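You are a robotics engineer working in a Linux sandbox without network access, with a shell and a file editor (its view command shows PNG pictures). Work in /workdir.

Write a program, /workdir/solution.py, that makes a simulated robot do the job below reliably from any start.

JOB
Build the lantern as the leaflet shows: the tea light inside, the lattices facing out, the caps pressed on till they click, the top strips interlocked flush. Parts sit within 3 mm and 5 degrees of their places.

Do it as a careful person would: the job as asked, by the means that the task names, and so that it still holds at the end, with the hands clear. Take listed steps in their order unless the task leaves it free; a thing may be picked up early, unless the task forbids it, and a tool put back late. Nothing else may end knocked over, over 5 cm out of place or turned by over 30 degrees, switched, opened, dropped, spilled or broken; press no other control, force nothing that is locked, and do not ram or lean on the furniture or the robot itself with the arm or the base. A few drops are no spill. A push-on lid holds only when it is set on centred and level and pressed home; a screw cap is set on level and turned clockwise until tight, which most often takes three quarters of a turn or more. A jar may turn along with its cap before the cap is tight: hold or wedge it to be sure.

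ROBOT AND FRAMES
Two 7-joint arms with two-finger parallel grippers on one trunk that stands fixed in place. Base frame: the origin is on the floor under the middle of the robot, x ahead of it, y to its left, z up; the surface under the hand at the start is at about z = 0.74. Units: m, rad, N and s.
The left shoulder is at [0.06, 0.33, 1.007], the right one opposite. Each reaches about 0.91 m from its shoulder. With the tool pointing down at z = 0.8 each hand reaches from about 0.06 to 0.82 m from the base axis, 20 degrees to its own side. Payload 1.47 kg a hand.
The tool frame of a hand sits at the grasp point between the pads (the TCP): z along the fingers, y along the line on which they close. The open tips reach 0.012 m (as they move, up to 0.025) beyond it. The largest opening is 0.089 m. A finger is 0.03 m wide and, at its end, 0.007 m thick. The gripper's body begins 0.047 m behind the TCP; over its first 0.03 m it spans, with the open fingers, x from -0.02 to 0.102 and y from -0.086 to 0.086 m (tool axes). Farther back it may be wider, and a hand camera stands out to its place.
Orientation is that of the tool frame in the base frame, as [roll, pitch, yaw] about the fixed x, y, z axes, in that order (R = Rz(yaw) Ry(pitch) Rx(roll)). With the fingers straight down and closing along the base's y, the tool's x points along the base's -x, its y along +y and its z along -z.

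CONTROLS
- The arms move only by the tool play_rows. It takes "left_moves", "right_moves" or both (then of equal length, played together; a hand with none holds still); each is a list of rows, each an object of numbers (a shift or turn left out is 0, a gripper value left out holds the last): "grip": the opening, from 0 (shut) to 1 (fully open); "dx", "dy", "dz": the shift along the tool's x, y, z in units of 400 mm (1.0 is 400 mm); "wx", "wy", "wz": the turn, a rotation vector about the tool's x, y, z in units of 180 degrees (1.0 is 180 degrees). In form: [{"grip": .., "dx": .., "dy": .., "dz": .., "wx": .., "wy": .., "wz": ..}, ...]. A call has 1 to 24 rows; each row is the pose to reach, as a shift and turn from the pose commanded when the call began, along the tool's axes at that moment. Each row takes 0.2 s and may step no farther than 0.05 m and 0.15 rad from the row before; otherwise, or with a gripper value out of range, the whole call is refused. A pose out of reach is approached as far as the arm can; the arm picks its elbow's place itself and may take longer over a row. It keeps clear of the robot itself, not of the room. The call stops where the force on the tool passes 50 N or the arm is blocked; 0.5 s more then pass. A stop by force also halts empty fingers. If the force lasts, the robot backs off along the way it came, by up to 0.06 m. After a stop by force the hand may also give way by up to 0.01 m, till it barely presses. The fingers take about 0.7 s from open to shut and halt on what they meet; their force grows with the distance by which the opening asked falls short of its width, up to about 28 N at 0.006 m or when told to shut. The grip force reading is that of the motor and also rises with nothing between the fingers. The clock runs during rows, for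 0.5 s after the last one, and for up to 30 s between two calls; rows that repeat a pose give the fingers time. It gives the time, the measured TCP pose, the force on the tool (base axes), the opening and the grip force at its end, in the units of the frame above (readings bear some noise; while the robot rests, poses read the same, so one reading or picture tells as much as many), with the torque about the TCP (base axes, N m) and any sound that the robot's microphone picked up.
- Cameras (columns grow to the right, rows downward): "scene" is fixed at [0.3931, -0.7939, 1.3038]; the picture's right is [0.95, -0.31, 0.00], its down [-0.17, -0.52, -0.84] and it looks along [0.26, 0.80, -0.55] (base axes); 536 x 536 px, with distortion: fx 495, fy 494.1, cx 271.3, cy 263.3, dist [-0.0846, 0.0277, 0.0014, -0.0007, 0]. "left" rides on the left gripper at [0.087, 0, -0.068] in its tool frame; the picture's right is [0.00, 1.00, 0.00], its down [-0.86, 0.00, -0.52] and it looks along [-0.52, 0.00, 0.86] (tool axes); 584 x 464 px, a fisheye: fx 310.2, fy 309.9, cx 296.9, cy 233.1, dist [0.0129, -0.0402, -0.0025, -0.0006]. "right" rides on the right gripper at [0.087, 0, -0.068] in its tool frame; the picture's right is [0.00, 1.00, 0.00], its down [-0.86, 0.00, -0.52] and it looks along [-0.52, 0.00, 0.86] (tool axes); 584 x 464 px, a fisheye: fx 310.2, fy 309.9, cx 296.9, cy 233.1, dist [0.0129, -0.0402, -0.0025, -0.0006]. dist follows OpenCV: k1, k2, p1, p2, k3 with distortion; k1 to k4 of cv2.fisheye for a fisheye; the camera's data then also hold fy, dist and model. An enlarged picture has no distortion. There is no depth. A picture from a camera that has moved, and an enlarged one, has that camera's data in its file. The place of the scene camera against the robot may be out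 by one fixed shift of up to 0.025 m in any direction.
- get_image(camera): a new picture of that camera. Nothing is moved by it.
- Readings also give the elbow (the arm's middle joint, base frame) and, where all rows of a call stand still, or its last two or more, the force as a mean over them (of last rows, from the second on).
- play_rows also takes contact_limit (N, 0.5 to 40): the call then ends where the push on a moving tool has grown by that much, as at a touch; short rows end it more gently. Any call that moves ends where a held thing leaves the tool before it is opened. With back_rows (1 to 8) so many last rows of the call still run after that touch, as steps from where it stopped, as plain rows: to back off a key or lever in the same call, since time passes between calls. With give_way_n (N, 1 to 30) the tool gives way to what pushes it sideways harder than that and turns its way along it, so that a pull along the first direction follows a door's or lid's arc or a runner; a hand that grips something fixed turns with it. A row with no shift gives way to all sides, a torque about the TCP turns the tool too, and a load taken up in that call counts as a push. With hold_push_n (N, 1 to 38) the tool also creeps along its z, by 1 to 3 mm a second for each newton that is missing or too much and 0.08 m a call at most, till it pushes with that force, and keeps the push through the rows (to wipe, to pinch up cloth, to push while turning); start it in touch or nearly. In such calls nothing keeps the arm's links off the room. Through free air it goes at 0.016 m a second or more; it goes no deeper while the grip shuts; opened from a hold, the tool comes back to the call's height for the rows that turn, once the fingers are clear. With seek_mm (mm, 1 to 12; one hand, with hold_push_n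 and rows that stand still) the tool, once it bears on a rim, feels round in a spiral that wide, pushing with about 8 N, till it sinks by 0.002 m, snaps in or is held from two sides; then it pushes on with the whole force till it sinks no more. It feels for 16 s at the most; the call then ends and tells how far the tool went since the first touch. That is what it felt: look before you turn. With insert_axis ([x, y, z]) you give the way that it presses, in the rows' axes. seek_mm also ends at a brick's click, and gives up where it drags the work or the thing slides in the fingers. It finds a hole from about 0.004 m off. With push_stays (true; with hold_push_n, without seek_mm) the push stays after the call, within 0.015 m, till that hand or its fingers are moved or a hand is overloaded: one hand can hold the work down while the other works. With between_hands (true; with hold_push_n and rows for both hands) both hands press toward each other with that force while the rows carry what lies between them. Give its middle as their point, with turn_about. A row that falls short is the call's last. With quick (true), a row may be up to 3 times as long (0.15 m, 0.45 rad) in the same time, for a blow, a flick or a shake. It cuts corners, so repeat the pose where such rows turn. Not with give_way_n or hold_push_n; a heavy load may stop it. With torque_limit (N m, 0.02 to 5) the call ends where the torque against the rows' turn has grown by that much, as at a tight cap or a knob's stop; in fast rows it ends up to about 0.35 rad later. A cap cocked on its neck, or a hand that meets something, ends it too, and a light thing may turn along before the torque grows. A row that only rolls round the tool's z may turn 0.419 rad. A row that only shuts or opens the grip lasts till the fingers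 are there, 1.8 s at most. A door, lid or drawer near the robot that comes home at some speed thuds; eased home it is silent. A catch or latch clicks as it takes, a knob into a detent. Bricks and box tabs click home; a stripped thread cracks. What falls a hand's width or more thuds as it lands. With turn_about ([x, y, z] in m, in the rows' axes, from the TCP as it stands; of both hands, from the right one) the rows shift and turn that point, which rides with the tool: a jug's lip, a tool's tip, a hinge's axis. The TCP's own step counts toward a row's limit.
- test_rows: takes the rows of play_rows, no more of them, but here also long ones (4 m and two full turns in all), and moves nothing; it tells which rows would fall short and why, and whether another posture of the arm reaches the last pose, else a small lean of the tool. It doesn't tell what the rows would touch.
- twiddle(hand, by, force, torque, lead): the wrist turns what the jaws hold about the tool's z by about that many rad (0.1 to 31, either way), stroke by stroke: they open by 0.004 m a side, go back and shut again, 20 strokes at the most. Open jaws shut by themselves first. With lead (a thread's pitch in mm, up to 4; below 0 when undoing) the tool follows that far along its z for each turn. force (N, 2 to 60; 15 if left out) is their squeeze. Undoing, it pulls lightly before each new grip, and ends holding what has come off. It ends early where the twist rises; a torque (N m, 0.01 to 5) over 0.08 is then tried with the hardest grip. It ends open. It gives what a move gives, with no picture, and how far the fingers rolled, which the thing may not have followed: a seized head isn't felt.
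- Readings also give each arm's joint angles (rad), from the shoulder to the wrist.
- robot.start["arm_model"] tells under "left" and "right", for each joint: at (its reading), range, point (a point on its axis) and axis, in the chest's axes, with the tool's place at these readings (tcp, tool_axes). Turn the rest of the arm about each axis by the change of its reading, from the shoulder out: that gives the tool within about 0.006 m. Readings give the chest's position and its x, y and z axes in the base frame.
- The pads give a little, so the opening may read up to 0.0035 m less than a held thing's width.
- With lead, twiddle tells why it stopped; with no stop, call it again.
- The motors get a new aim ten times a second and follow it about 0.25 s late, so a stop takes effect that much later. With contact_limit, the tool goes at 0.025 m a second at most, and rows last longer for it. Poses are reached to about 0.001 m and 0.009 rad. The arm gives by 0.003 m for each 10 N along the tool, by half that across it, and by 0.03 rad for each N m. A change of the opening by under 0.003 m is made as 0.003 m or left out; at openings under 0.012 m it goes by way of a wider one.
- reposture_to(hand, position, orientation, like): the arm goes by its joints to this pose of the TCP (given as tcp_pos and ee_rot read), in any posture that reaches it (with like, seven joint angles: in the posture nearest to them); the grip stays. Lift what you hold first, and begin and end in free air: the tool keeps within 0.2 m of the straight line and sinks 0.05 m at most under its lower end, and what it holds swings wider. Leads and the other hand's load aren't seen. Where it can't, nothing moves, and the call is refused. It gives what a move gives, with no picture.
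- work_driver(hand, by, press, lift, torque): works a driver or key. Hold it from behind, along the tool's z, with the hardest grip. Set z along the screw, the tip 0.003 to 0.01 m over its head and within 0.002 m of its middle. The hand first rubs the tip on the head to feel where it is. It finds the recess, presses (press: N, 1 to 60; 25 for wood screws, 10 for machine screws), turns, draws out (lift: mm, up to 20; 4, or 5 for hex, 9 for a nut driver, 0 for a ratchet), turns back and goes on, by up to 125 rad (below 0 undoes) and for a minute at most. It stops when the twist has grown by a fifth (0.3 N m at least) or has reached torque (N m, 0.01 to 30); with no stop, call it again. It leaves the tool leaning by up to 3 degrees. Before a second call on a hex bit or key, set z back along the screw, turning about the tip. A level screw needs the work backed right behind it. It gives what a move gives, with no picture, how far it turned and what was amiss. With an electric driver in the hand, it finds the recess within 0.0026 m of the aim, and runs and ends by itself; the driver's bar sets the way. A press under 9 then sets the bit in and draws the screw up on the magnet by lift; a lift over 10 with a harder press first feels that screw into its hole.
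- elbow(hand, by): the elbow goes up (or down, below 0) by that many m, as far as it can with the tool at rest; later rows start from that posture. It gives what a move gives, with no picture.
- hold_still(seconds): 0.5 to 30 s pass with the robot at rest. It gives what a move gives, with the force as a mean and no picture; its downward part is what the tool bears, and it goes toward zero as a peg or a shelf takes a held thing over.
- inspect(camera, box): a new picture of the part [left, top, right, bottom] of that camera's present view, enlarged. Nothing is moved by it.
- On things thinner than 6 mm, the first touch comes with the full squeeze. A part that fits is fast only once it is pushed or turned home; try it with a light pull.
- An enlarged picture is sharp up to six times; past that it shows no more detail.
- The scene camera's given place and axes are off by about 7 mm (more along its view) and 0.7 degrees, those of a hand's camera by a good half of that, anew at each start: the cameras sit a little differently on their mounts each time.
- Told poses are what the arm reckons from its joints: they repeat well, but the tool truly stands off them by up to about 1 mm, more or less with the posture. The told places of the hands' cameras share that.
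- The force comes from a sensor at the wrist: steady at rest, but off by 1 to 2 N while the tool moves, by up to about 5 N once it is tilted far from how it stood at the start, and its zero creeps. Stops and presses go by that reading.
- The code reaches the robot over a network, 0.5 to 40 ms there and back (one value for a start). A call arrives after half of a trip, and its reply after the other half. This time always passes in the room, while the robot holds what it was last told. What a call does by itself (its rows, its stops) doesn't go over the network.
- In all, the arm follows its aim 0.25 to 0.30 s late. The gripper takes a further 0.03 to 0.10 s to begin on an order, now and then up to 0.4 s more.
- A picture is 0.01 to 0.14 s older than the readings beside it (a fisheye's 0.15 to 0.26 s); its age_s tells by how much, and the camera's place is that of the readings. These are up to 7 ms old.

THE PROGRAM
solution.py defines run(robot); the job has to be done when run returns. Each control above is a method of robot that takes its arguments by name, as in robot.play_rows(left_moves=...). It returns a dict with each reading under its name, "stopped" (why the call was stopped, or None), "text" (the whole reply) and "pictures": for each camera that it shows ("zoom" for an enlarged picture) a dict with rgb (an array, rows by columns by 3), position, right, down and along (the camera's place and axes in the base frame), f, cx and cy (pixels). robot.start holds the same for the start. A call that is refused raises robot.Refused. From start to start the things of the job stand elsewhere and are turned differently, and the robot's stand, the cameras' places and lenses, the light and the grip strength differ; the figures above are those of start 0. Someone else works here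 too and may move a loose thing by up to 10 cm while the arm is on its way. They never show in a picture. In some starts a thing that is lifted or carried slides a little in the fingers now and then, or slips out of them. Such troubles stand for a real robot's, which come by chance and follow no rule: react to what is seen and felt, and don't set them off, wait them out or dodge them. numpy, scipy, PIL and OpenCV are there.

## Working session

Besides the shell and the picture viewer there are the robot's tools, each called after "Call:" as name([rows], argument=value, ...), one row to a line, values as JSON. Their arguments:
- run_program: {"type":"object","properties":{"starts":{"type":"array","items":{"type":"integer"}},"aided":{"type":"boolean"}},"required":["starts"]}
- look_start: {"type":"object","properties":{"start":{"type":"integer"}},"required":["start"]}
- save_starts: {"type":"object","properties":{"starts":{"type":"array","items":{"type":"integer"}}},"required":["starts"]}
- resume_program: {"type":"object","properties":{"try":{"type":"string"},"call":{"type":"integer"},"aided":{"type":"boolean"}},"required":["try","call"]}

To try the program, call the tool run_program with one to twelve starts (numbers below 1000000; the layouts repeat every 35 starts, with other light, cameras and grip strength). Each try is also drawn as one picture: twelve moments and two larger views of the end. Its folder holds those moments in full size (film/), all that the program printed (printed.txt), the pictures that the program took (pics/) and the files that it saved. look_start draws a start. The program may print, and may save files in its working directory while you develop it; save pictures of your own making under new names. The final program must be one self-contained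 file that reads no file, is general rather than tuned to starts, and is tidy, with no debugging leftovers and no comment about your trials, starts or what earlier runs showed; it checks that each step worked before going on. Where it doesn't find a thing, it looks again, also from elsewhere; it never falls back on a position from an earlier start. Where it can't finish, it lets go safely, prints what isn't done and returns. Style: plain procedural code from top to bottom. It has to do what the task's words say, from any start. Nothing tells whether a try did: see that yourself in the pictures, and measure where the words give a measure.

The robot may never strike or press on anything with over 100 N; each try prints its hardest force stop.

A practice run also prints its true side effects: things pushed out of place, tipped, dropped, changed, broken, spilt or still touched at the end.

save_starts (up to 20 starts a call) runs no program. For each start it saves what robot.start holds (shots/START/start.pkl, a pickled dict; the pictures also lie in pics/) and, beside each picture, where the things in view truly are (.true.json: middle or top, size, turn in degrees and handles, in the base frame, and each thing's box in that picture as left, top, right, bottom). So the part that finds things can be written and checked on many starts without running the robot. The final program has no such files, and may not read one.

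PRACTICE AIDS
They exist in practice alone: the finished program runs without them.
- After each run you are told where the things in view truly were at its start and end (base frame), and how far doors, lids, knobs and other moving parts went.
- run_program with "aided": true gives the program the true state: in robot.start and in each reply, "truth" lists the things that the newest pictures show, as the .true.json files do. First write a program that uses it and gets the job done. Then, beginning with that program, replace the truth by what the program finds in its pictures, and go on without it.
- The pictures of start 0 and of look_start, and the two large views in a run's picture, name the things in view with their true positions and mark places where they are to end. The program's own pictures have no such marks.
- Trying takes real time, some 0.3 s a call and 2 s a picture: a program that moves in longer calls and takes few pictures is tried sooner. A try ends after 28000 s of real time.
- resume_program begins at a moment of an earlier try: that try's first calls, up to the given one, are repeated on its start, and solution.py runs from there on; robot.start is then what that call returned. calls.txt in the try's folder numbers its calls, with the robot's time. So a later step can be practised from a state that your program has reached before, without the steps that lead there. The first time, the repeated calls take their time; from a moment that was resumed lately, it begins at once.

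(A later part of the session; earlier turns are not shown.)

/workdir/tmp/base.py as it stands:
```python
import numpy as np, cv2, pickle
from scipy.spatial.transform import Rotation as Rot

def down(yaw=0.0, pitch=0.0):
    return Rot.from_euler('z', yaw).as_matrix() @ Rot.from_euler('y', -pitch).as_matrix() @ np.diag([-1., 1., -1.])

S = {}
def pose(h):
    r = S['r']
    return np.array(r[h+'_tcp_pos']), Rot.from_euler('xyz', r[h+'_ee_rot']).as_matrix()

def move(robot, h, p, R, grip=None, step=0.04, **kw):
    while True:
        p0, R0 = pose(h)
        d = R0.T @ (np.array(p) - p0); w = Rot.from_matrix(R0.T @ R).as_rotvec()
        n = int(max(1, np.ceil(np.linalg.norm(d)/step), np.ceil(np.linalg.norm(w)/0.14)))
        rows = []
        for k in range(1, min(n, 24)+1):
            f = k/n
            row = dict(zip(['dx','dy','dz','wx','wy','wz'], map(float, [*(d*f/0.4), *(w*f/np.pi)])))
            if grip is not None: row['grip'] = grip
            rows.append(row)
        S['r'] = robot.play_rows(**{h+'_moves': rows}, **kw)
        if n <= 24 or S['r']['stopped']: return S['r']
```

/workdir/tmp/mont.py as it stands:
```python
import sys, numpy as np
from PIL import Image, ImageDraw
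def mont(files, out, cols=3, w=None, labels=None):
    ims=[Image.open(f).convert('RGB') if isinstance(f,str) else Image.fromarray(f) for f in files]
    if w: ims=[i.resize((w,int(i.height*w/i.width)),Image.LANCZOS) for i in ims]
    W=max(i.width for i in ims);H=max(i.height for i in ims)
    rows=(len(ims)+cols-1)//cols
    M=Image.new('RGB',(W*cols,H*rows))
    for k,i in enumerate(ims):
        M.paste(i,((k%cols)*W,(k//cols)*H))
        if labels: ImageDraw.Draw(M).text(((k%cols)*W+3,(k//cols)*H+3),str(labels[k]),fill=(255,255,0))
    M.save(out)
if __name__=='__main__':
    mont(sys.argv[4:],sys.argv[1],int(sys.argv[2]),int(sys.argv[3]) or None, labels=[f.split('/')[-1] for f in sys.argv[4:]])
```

View /workdir/tmp/m.png

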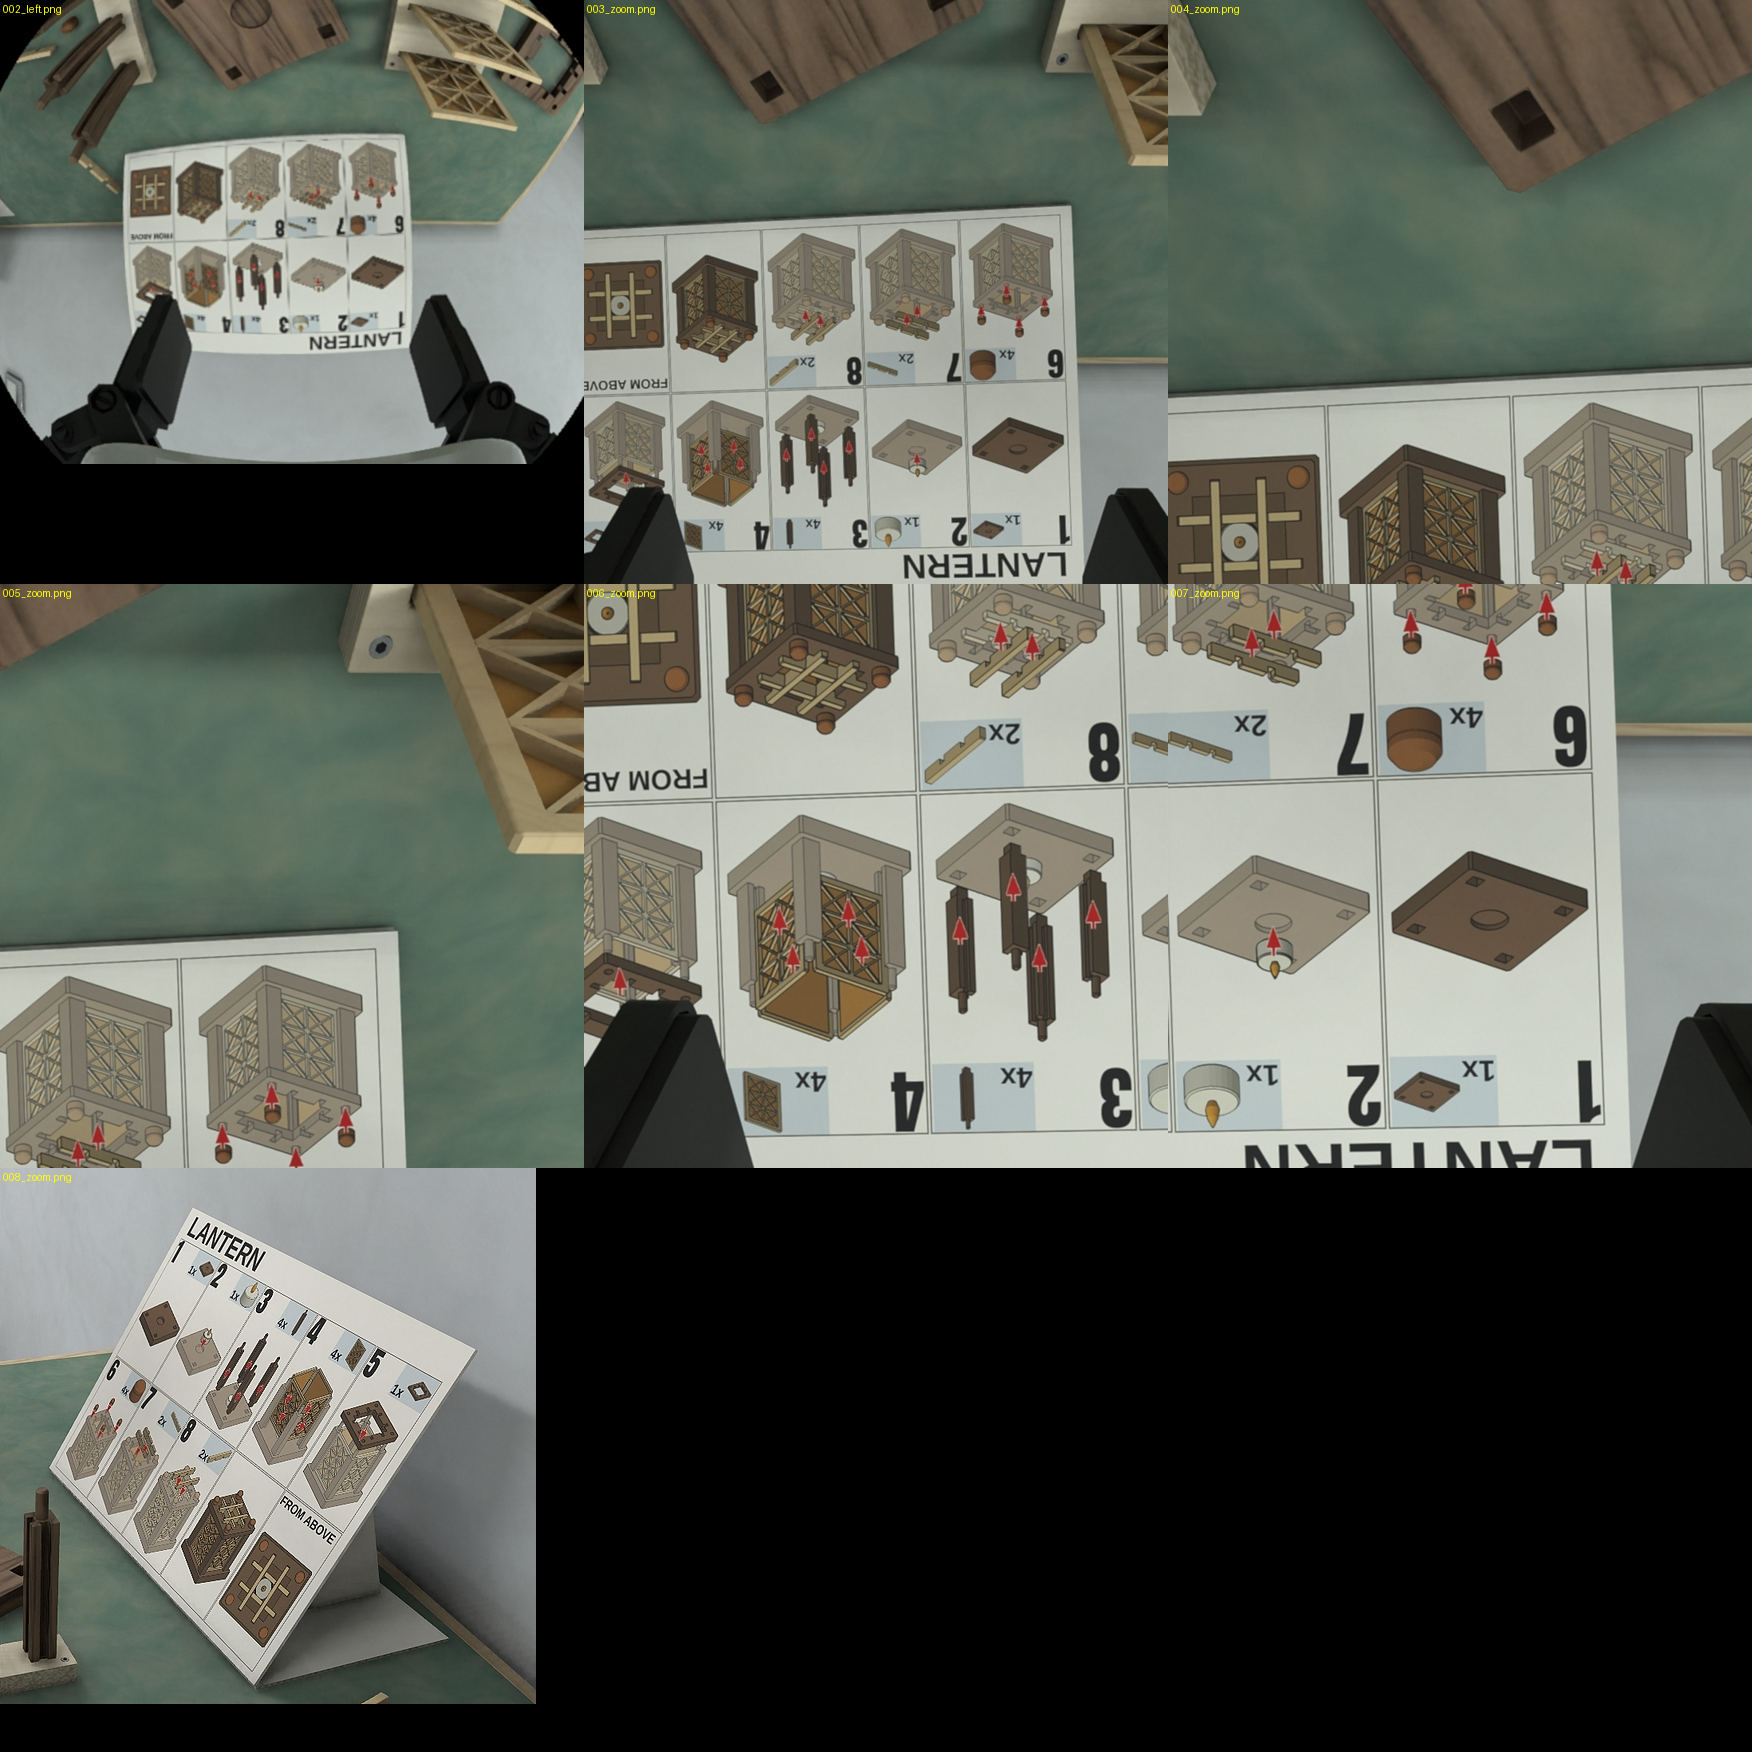

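View /workdir/runs/004_start0/film.png

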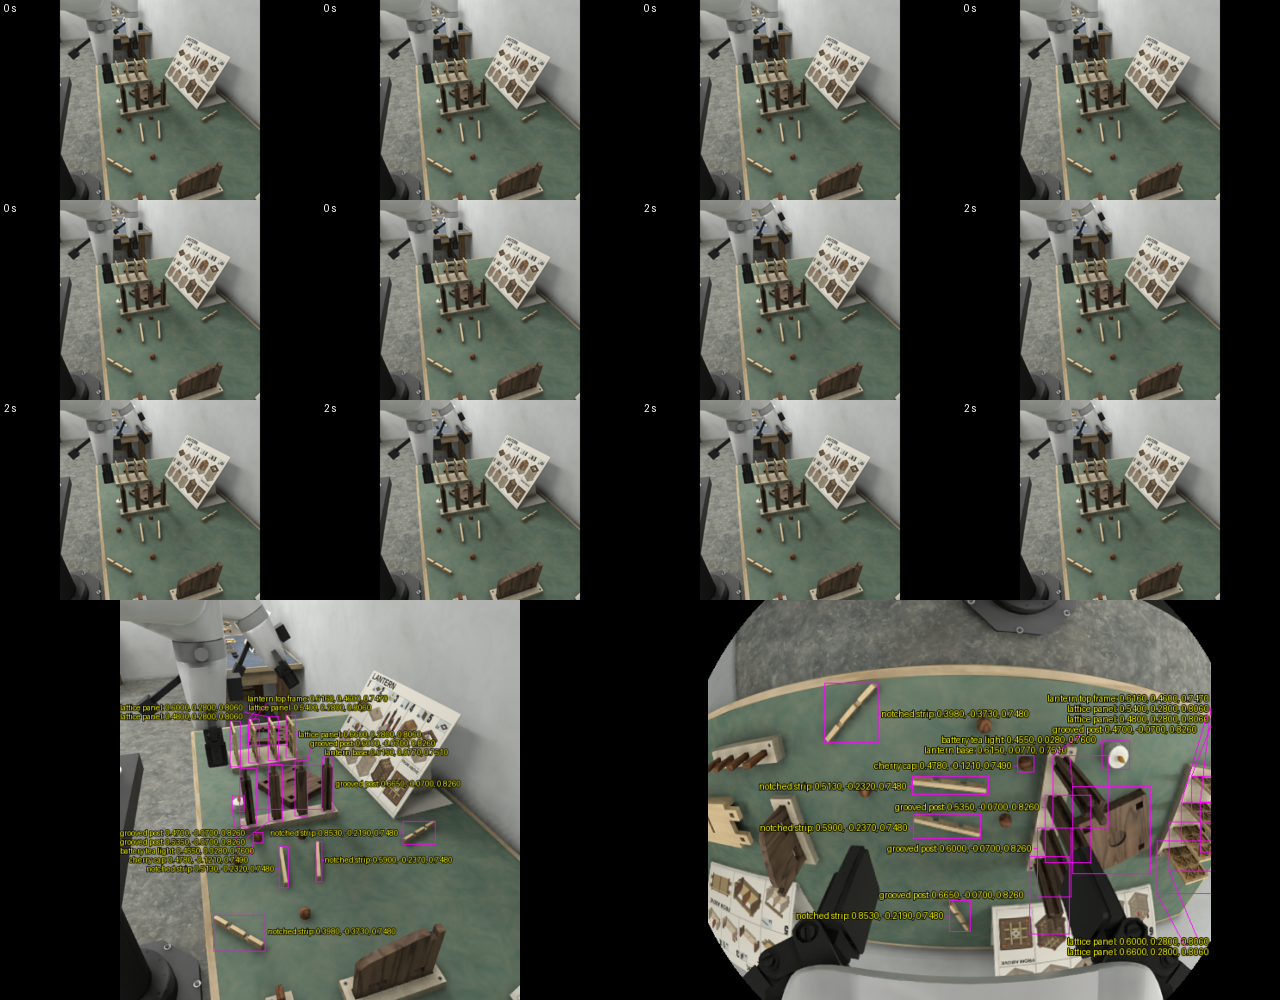

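```bash
cd /workdir; cat >> tmp/base.py <<'E'

CAM = np.array([0.087, 0, -0.068]); ALONG = np.array([-0.5173, 0, 0.8558])
def project(c, P):
    P = np.atleast_2d(P) - c['position']
    x, y, z = P @ c['right'], P @ c['down'], P @ c['along']
    if c.get('model') == 'fisheye':
        r = np.hypot(x, y) + 1e-12; t = np.arctan2(r, z); k = c['dist']
        td = t*(1+k[0]*t**2+k[1]*t**4+k[2]*t**6+k[3]*t**8)
        return np.c_[c['cx']+c['f']*td*x/r, c['cy']+c['fy']*td*y/r]
    return np.c_[c['cx']+c['f']*x/z, c['cy']+c['f']*y/z]

def cam_now(robot, h):
    c = dict(robot.start['pictures'][h]); p, R = pose(h)
    c['position'] = p + R @ CAM; c['along'] = R @ ALONG; c['right'] = R[:, 1]; c['down'] = np.cross(c['along'], c['right'])
    return c

def zoom(robot, h, P, rad):
    c = cam_now(robot, h); u = project(c, P)[0]
    s = rad/np.linalg.norm(np.array(P)-c['position'])*c['f']
    return robot.inspect(camera=h, box=[int(max(0,u[0]-s)), int(max(0,u[1]-s)), int(min(583,u[0]+s)), int(min(463,u[1]+s))])['pictures']['zoom']

def look(robot, h, P, dist, R):
    p = np.array(P) - R @ (CAM + ALONG*dist)
    p0, R0 = pose(h)
    z = max(p0[2], p[2], 1.0)
    move(robot, h, [p0[0], p0[1], z], R0); move(robot, h, [p[0], p[1], z], R); r = move(robot, h, p, R)
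    print('look', P, np.round(pose(h)[0]-p, 4), r['stopped'])
E
cat tmp/base.py > solution.py; cat >> solution.py <<'E'
def run(robot):
    S['r'] = robot.start
    V = down(0, -0.5436)
    look(robot,'left',[0.615,0.077,0.762],0.33,V); zoom(robot,'left',[0.615,0.077,0.762],0.105)
    c,s=np.cos(np.radians(-153)),np.sin(np.radians(-153))
    zoom(robot,'left',[0.615+0.054*(c-s),0.077+0.054*(s+c),0.762],0.03)
    zoom(robot,'left',[0.615,0.077,0.762],0.04)
    look(robot,'left',[0.616,0.46,0.754],0.25,V); zoom(robot,'left',[0.616,0.46,0.754],0.095)
    zoom(robot,'left',[0.65,0.49,0.754],0.05)
    look(robot,'left',[0.57,0.28,0.868],0.2,V); zoom(robot,'left',[0.57,0.28,0.868],0.1)
    zoom(robot,'left',[0.54,0.31,0.868],0.03)
    look(robot,'left',[0.48,0.28,0.81],0.25,down(0,0.3)); zoom(robot,'left',[0.48,0.28,0.81],0.08)
    move(robot,'left',[0.4,0.4,1.05],down())
    look(robot,'right',[0.535,-0.07,0.89],0.2,V); zoom(robot,'right',[0.535,-0.07,0.89],0.03); zoom(robot,'right',[0.56,-0.07,0.89],0.12)
    look(robot,'right',[0.47,-0.07,0.83],0.25,down(0.6,0.3)); zoom(robot,'right',[0.47,-0.07,0.83],0.09); zoom(robot,'right',[0.47,-0.07,0.89],0.03);  zoom(robot,'right',[0.47,-0.07,0.76],0.03)
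    look(robot,'right',[0.513,-0.232,0.75],0.2,down(0,0.1)); zoom(robot,'right',[0.513,-0.232,0.75],0.07)
    look(robot,'right',[0.398,-0.373,0.75],0.2,down(0.7,0.)); zoom(robot,'right',[0.398,-0.373,0.75],0.07)
    look(robot,'right',[0.478,-0.121,0.75],0.3,down(0.3,0.2)); zoom(robot,'right',[0.478,-0.121,0.75],0.03)
    look(robot,'right',[0.455,0.028,0.75],0.3,down(0.,0.1)); zoom(robot,'right',[0.455,0.028,0.75],0.04)
E
```

```text
(no output)
```

Call:
run_program(starts=[0])

```text
start 0: the program ran to its end; ended at 43 s after 48 calls; force stops 0; side effects: none; picture: runs/005_start0/film.png
truly, at the start (base frame, m): lantern base middle [0.615, 0.077, 0.751], turned -153.0 degrees; battery tea light middle [0.455, 0.028, 0.76], turned -34.0 degrees; grooved post middle [0.47, -0.07, 0.826], turned -180.0 degrees; lattice panel middle [0.48, 0.28, 0.806], turned -90.0 degrees; notched strip middle [0.853, -0.219, 0.748], turned 20.0 degrees; grooved post middle [0.535, -0.07, 0.826], turned 90.0 degrees; lattice panel middle [0.54, 0.28, 0.806], turned -90.0 degrees; notched strip middle [0.398, -0.373, 0.748], turned 131.0 degrees; grooved post middle [0.6, -0.07, 0.826], turned 90.0 degrees; lattice panel middle [0.6, 0.28, 0.806], turned -90.0 degrees; notched strip middle [0.59, -0.237, 0.748], turned -105.0 degrees; grooved post middle [0.665, -0.07, 0.826], turned -180.0 degrees; lattice panel middle [0.66, 0.28, 0.806], turned -90.0 degrees; notched strip middle [0.513, -0.232, 0.748], turned -97.0 degrees; lantern top frame middle [0.616, 0.46, 0.747], turned 167.0 degrees; cherry cap middle [0.478, -0.121, 0.749], turned -89.0 degrees
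truly, at the end (base frame, m): lantern base middle [0.615, 0.077, 0.751], turned -153.0 degrees; battery tea light middle [0.455, 0.028, 0.76], turned -34.0 degrees; grooved post middle [0.47, -0.07, 0.826], turned -180.0 degrees; lattice panel middle [0.48, 0.28, 0.806], turned -90.0 degrees; notched strip middle [0.853, -0.219, 0.748], turned 20.0 degrees; grooved post middle [0.535, -0.07, 0.826], turned 90.0 degrees; lattice panel middle [0.54, 0.28, 0.806], turned -90.0 degrees; notched strip middle [0.398, -0.373, 0.748], turned 131.0 degrees; grooved post middle [0.6, -0.07, 0.826], turned 90.0 degrees; lattice panel middle [0.6, 0.28, 0.806], turned -90.0 degrees; notched strip middle [0.59, -0.237, 0.748], turned -105.0 degrees; grooved post middle [0.665, -0.07, 0.826], turned -180.0 degrees; lattice panel middle [0.66, 0.28, 0.806], turned -90.0 degrees; notched strip middle [0.513, -0.232, 0.748], turned -97.0 degrees; lantern top frame middle [0.616, 0.46, 0.747], turned 167.0 degrees; cherry cap middle [0.478, -0.121, 0.749], turned -89.0 degrees
look [0.615, 0.077, 0.762] [-0.0296  0.0614  0.0101] None
look [0.616, 0.46, 0.754] [-0.0169 -0.1424  0.0531] None
look [0.57, 0.28, 0.868] [ 0.0001  0.0009 -0.    ] None
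look [0.48, 0.28, 0.81] [ 0.0004 -0.002   0.001 ] None
look [0.535, -0.07, 0.89] [-0.0186 -0.0144  0.0362] None
look [0.47, -0.07, 0.83] [ 0.0006 -0.001  -0.0004] None
look [0.513, -0.232, 0.75] [ 0.0006 -0.0004  0.0001] None
look [0.398, -0.373, 0.75] [-0.0012  0.0003  0.0005] None
look [0.478, -0.121, 0.75] [-0.0003  0.0009  0.0003] None
look [0.455, 0.028, 0.75] [-0.0013 -0.0002  0.0004] None
```

```bash
cd /workdir; ls runs/005_start0/pics/*zoom.png | wc -l; f=(runs/005_start0/pics/*zoom.png); python3 tmp/mont.py tmp/m.png 3 0 ${f[@]:0:6};  python3 tmp/mont.py tmp/m2.png 3 0 ${f[@]:6:6}; python3 tmp/mont.py tmp/m3.png 3 0 ${f[@]:12:6}
```

```text
17
```

View /workdir/tmp/m.png

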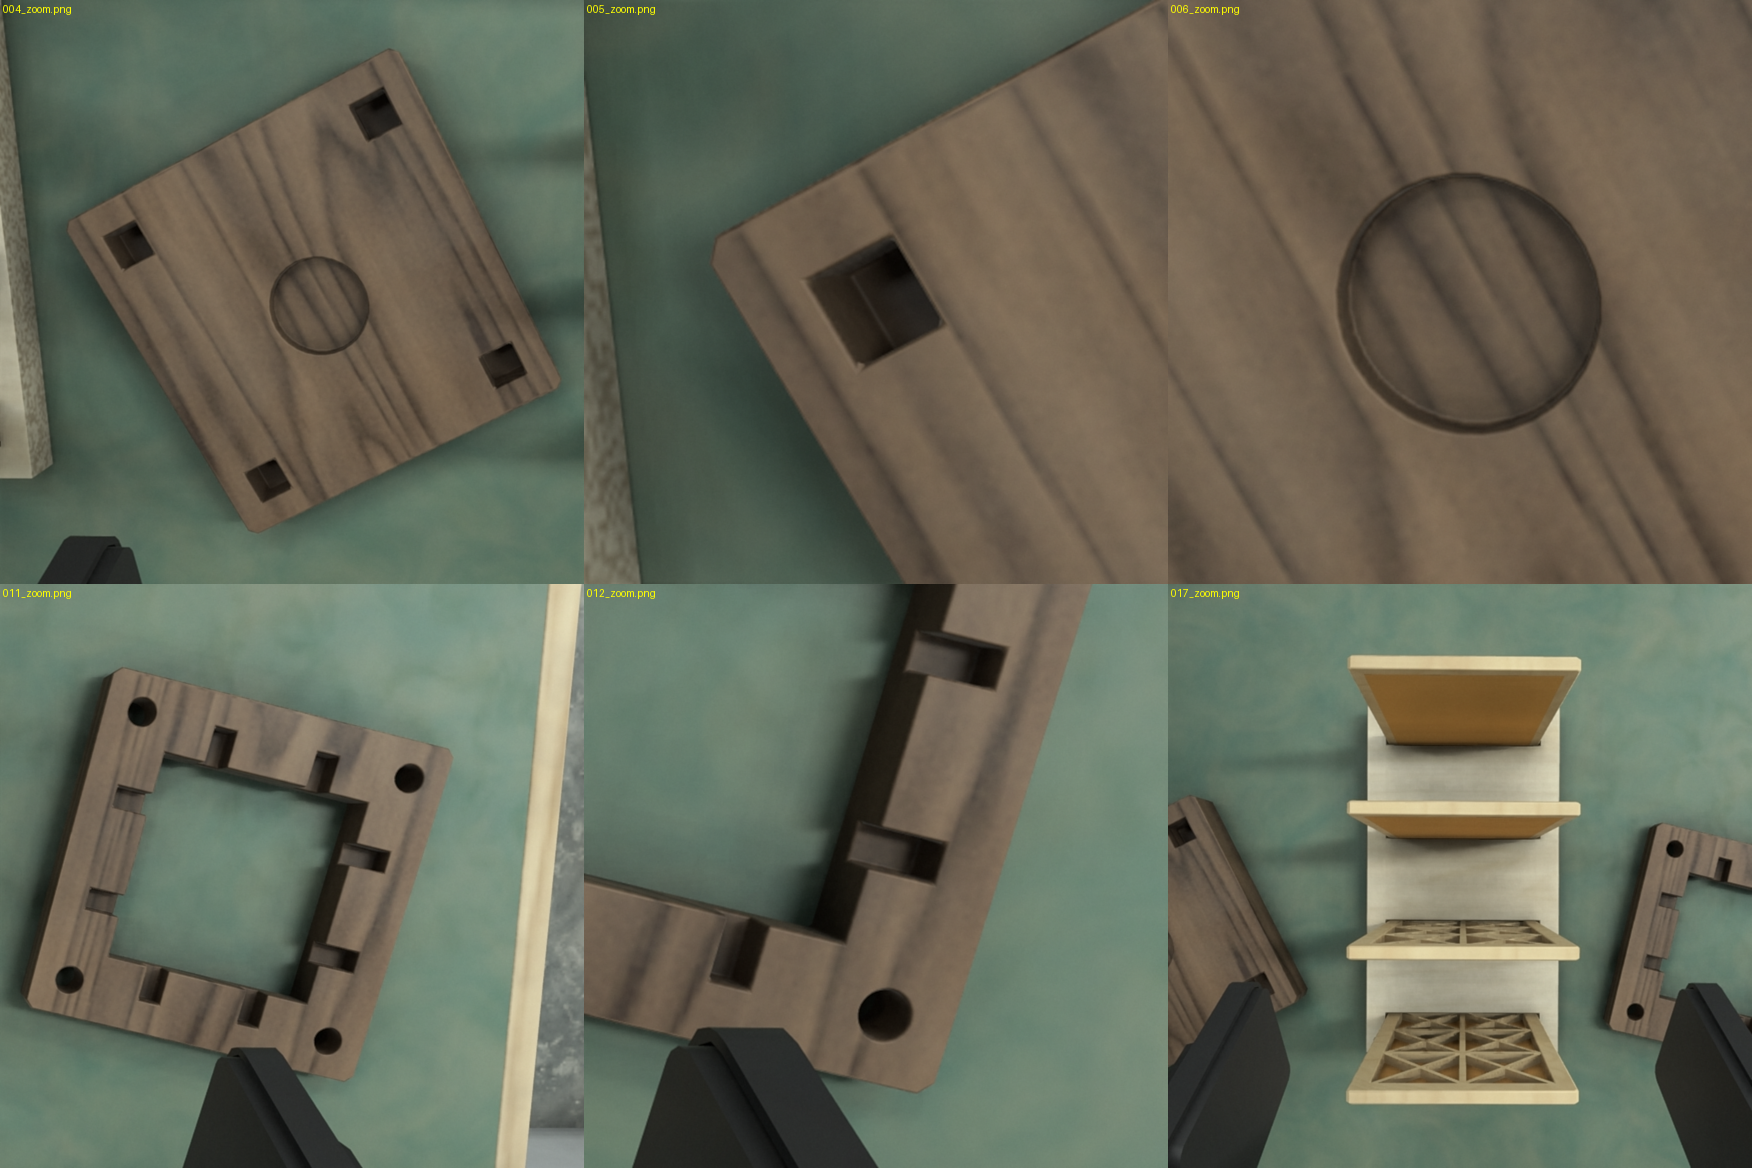

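View /workdir/tmp/m2.png

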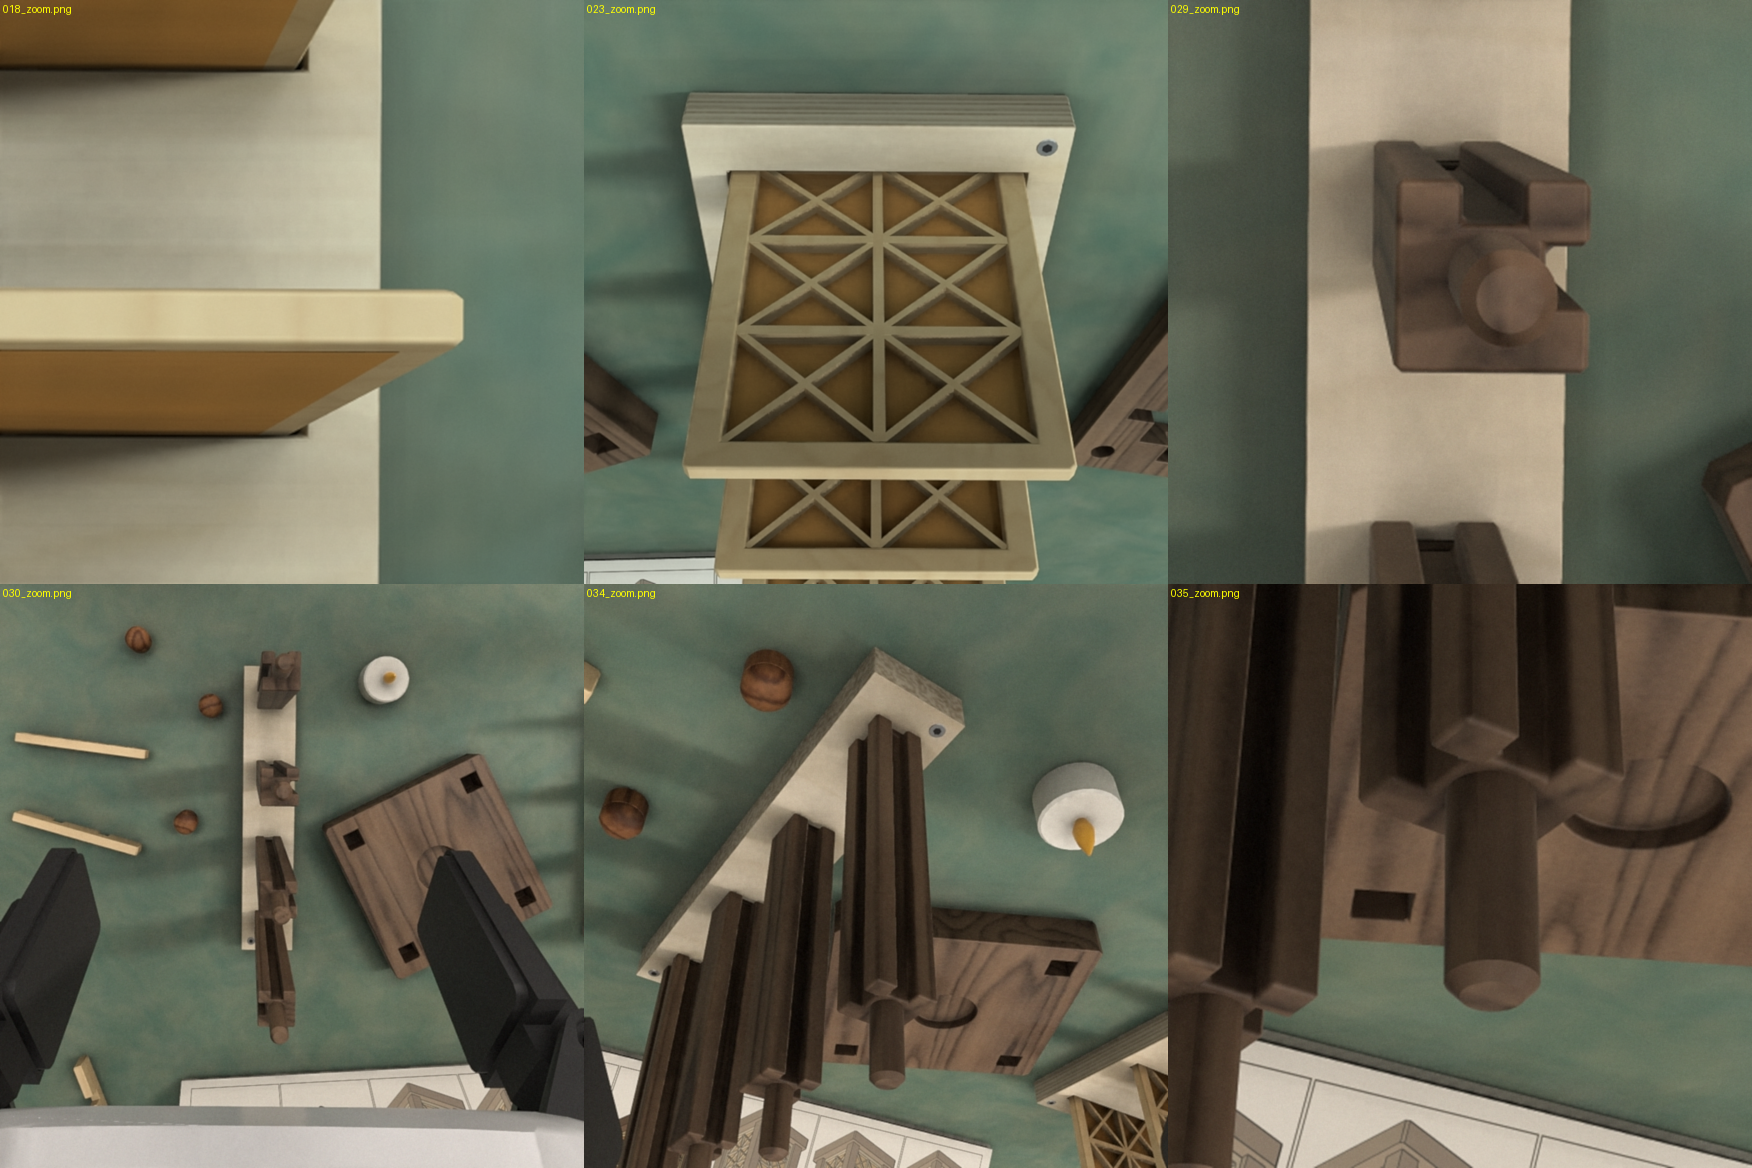

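View /workdir/tmp/m3.png

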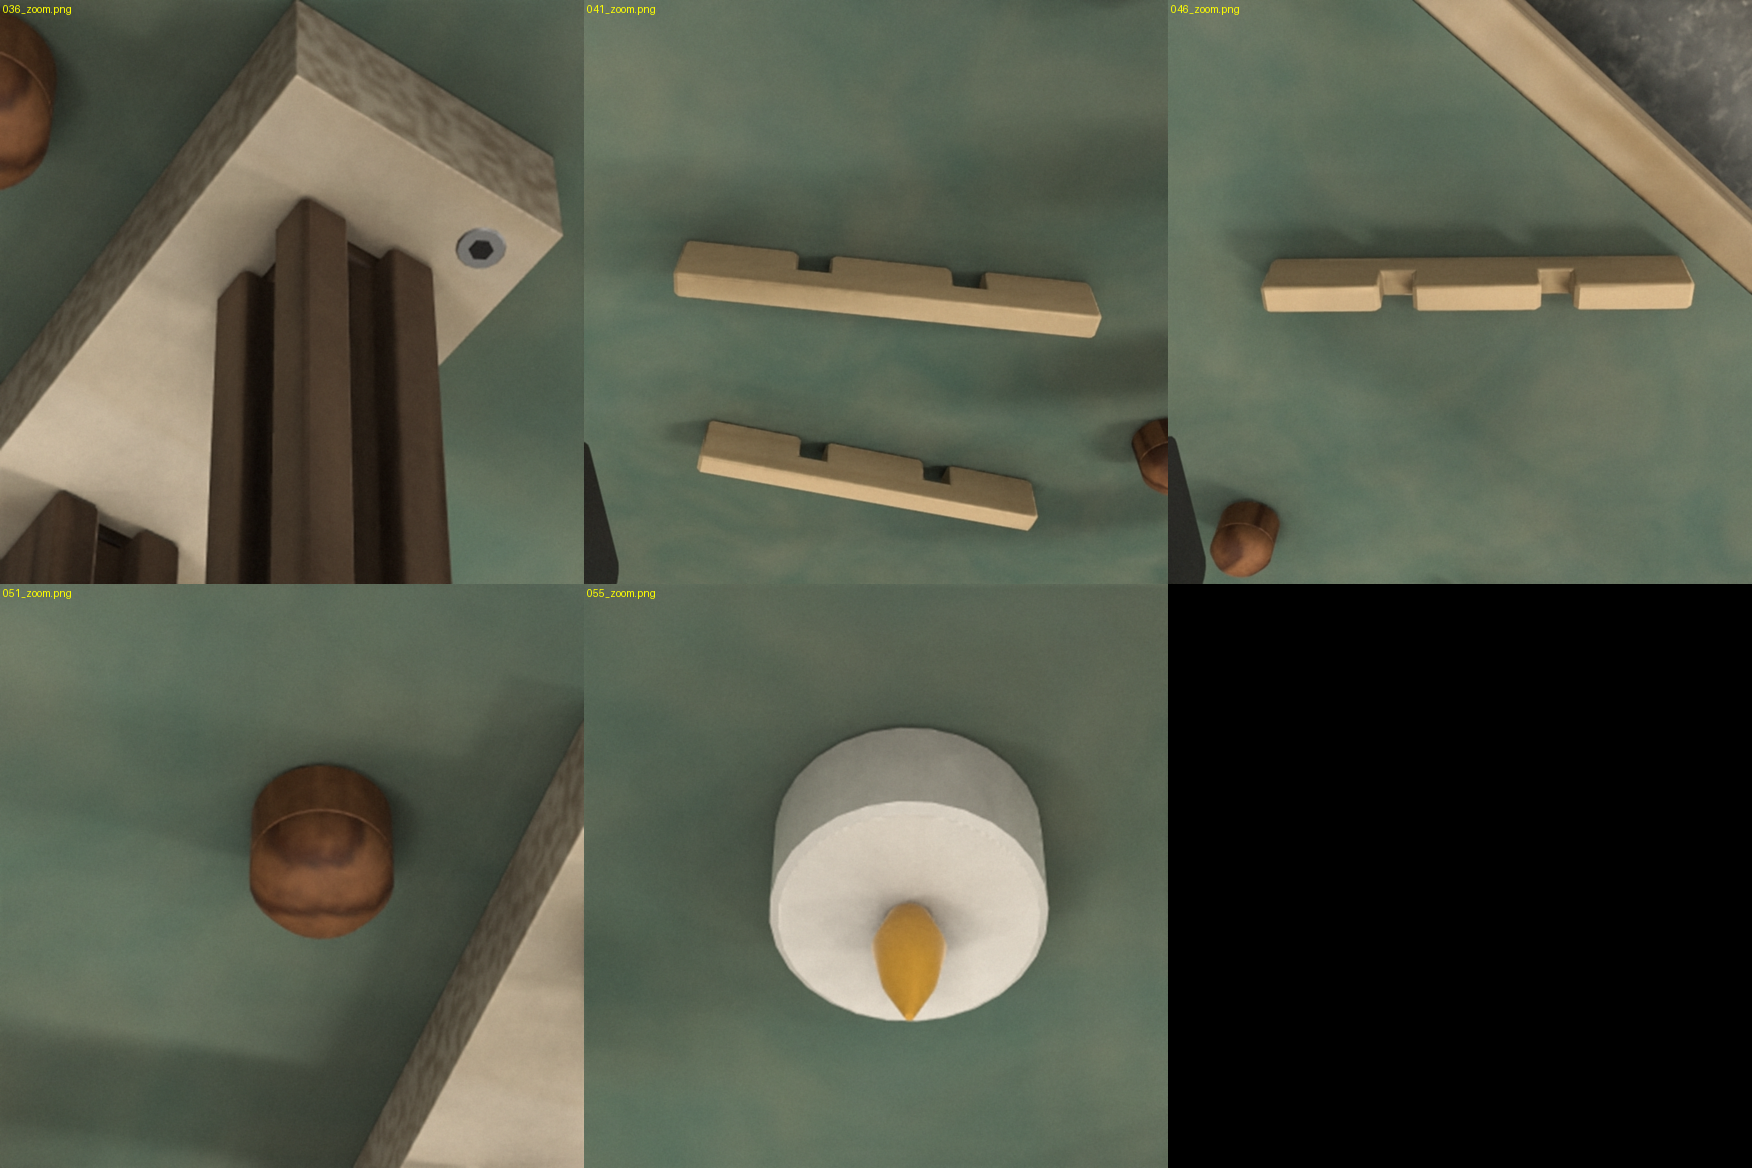

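```bash
cd /workdir; cat > tmp/tools.py <<'E'
import json, numpy as np, cv2
from PIL import Image
def load(path):
    path=path.rsplit('.',1)[0] if path.endswith(('.png','.json')) else path
    c=json.load(open(path+'.json'))
    for k in ('position','right','down','along','dist'):
        if k in c: c[k]=np.array(c[k])
    c['rgb']=np.array(Image.open(path+'.png').convert('RGB'))
    return c
def project(c, P):
    P = np.atleast_2d(P) - c['position']
    x, y, z = P @ c['right'], P @ c['down'], P @ c['along']
    if c.get('model') == 'fisheye':
        r = np.hypot(x, y) + 1e-12; t = np.arctan2(r, z); k = c['dist']
        td = t*(1+k[0]*t**2+k[1]*t**4+k[2]*t**6+k[3]*t**8)
        return np.c_[c['cx']+c['f']*td*x/r, c['cy']+c['fy']*td*y/r]
    return np.c_[c['cx']+c['f']*x/z, c['cy']+c['f']*y/z]
def rect(c, O, ex, ey, xr, yr, res, grid=0.005, gain=1.0):
    xs=np.arange(xr[0],xr[1],res); ys=np.arange(yr[1],yr[0],-res)
    X,Y=np.meshgrid(xs,ys)
    P=np.array(O)+X.reshape(-1,1)*np.array(ex)+Y.reshape(-1,1)*np.array(ey)
    uv=project(c,P).astype(np.float32).reshape(*X.shape,2)
    im=cv2.remap(c['rgb'],uv[...,0],uv[...,1],cv2.INTER_CUBIC)
    im=np.clip(im*gain,0,255).astype(np.uint8)
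    if grid:
        for g in np.arange(np.ceil(xr[0]/grid),xr[1]/grid):
            u=int(round((g*grid-xr[0])/res)); cv2.line(im,(u,0),(u,8),(255,255,0)); cv2.putText(im,f'{g*grid*1000:.0f}',(u-8,20),0,0.35,(255,255,0))
        for g in np.arange(np.ceil(yr[0]/grid),yr[1]/grid):
            v=int(round((yr[1]-g*grid)/res)); cv2.line(im,(0,v),(8,v),(255,255,0)); cv2.putText(im,f'{g*grid*1000:.0f}',(10,v+4),0,0.35,(255,255,0))
    return im
def ray(c,u,v):
    return c['along']+c['right']*(u-c['cx'])/c['f']+c['down']*(v-c['cy'])/c['f']
def onz(c,u,v,z):
    d=ray(c,u,v); return c['position']+d*(z-c['position'][2])/d[2]
E
python3 - <<'E'
import sys; sys.path.insert(0,'tmp')
from tools import *
from mont import mont
D='runs/005_start0/pics/'
def ax(d): a=np.radians(d); return [np.cos(a),np.sin(a),0],[-np.sin(a),np.cos(a),0]
a=rect(load(D+'004_zoom'),[0.615,0.077,0.762],*ax(-153),(-.085,.085),(-.085,.085),0.0002,0.01,1.5)
b=rect(load(D+'011_zoom'),[0.616,0.46,0.754],*ax(167),(-.085,.085),(-.085,.085),0.0002,0.01,1.5)
mont([a,b],'tmp/m.png',2)
E
```

```text
(no output)
```

View /workdir/tmp/m.png

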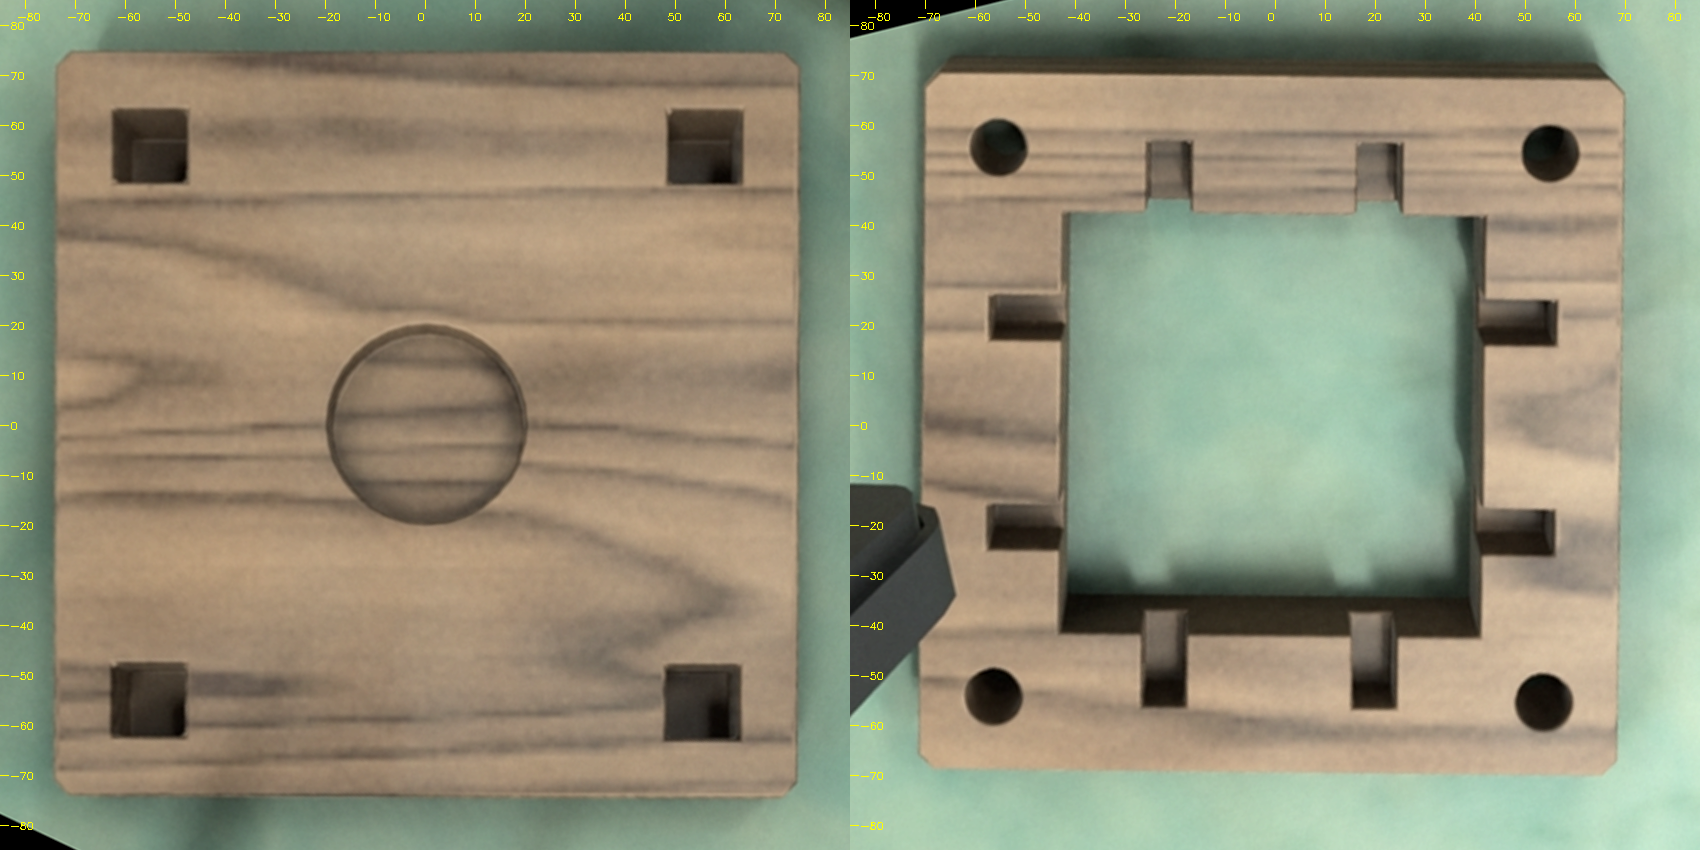

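```bash
cd /workdir; cat tmp/base.py > solution.py; cat >> solution.py <<'E'
def still(robot,h,n=2,grip=None):
    S['r']=robot.play_rows(**{h+'_moves':[{'dx':0.} if grip is None else {'grip':grip}]*n}); return S['r']
def turn(robot,h,p,y0,y1,pitch=0):
    for y in np.linspace(y0,y1,int(abs(y1-y0)/1.5)+2)[1:]:
        move(robot,h,p,down(y,pitch))
def run(robot):
    S['r'] = robot.start
    B=np.array([0.615,0.077,0.762])
    move(robot,'right',[0.35,-0.5,1.05],down(-0.9))
    yaw=0
    move(robot,'left',[0.55,0.1,1.0],down(0))
    for y,pit,z in [(0,0,0.99),(1.2,0,0.99),(2.2,0,0.99),(3.1,0,0.99),(4.2,0,0.99),(5.2,0,0.99),(3.1,-0.5,0.99),(2.1,-0.4,0.99),(2.1,0.2,0.99),(0.6,0.3,0.99)]:
        p=[0.585,0.09,z]
        if pit: 
            R=down(y,pit); p=B-R@(CAM+ALONG*0.31)
        turn(robot,'left',p,yaw,y,pit); yaw=y
        r=still(robot,'left'); print(y,pit,np.round(pose('left')[0]-p,4),r['left_joint angles'],r['left_elbow'])
        zoom(robot,'left',B,0.115)
    # fingertip reach on the table
    move(robot,'left',[0.41,0.15,0.95],down(0.6)); move(robot,'left',[0.40,0.15,0.79],down(0.6))
    for g in (1,0.75,0.5,0.35,0.2,0.1,0):
        still(robot,'left',4,g); move(robot,'left',[0.40,0.15,0.772],down(0.6))
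        r=move(robot,'left',[0.40,0.15,0.748],down(0.6),step=0.00101,contact_limit=3)
        print('grip',g,r['left_width'],r['left_tcp_pos'],r['left_contact_force'],r['stopped'],r['time_s'])
        r=still(robot,'left',3); print('    ',r['left_tcp_pos'],r['left_contact_force'])
        move(robot,'left',[0.40,0.15,0.78],down(0.6))
        if g in (1,0.35,0.1,0): robot.get_image(camera='left')
    print(r['text'])
    # the left gripper seen by the right camera
    move(robot,'left',[0.40,0.15,1.05],down(0.6))
    P=np.array([0.45,0.15,1.05])
    move(robot,'left',P,down(np.pi/2))
    R=Rot.from_euler('x',1.0).as_matrix()@down(-np.pi/2+np.pi)
    R=Rot.from_euler('x',1.0).as_matrix()@down(np.pi/2-2*np.pi)
    p=P+[0,0,0.06]-R@(CAM+ALONG*0.42)
    turn(robot,'right',[0.45,-0.3,1.1],-0.9,-1.5*np.pi); move(robot,'right',p,R); r=still(robot,'right'); print(pose('right')[0]-p)
    for g in (1,0.3,0.0):
        r=still(robot,'left',6,g); zoom(robot,'right',P+[0,0,0.05],0.12); print(r['left_width'],r['left_tcp_pos'],r['left_ee_rot'])
    move(robot,'left',P,down(np.pi))
    for g in (1,0.3):
        r=still(robot,'left',6,g); zoom(robot,'right',P+[0.02,0,0.07],0.14); print(r['left_width'],r['left_tcp_pos'],r['left_ee_rot'])
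    robot.get_image(camera='right')
E
```

```text
(no output)
```

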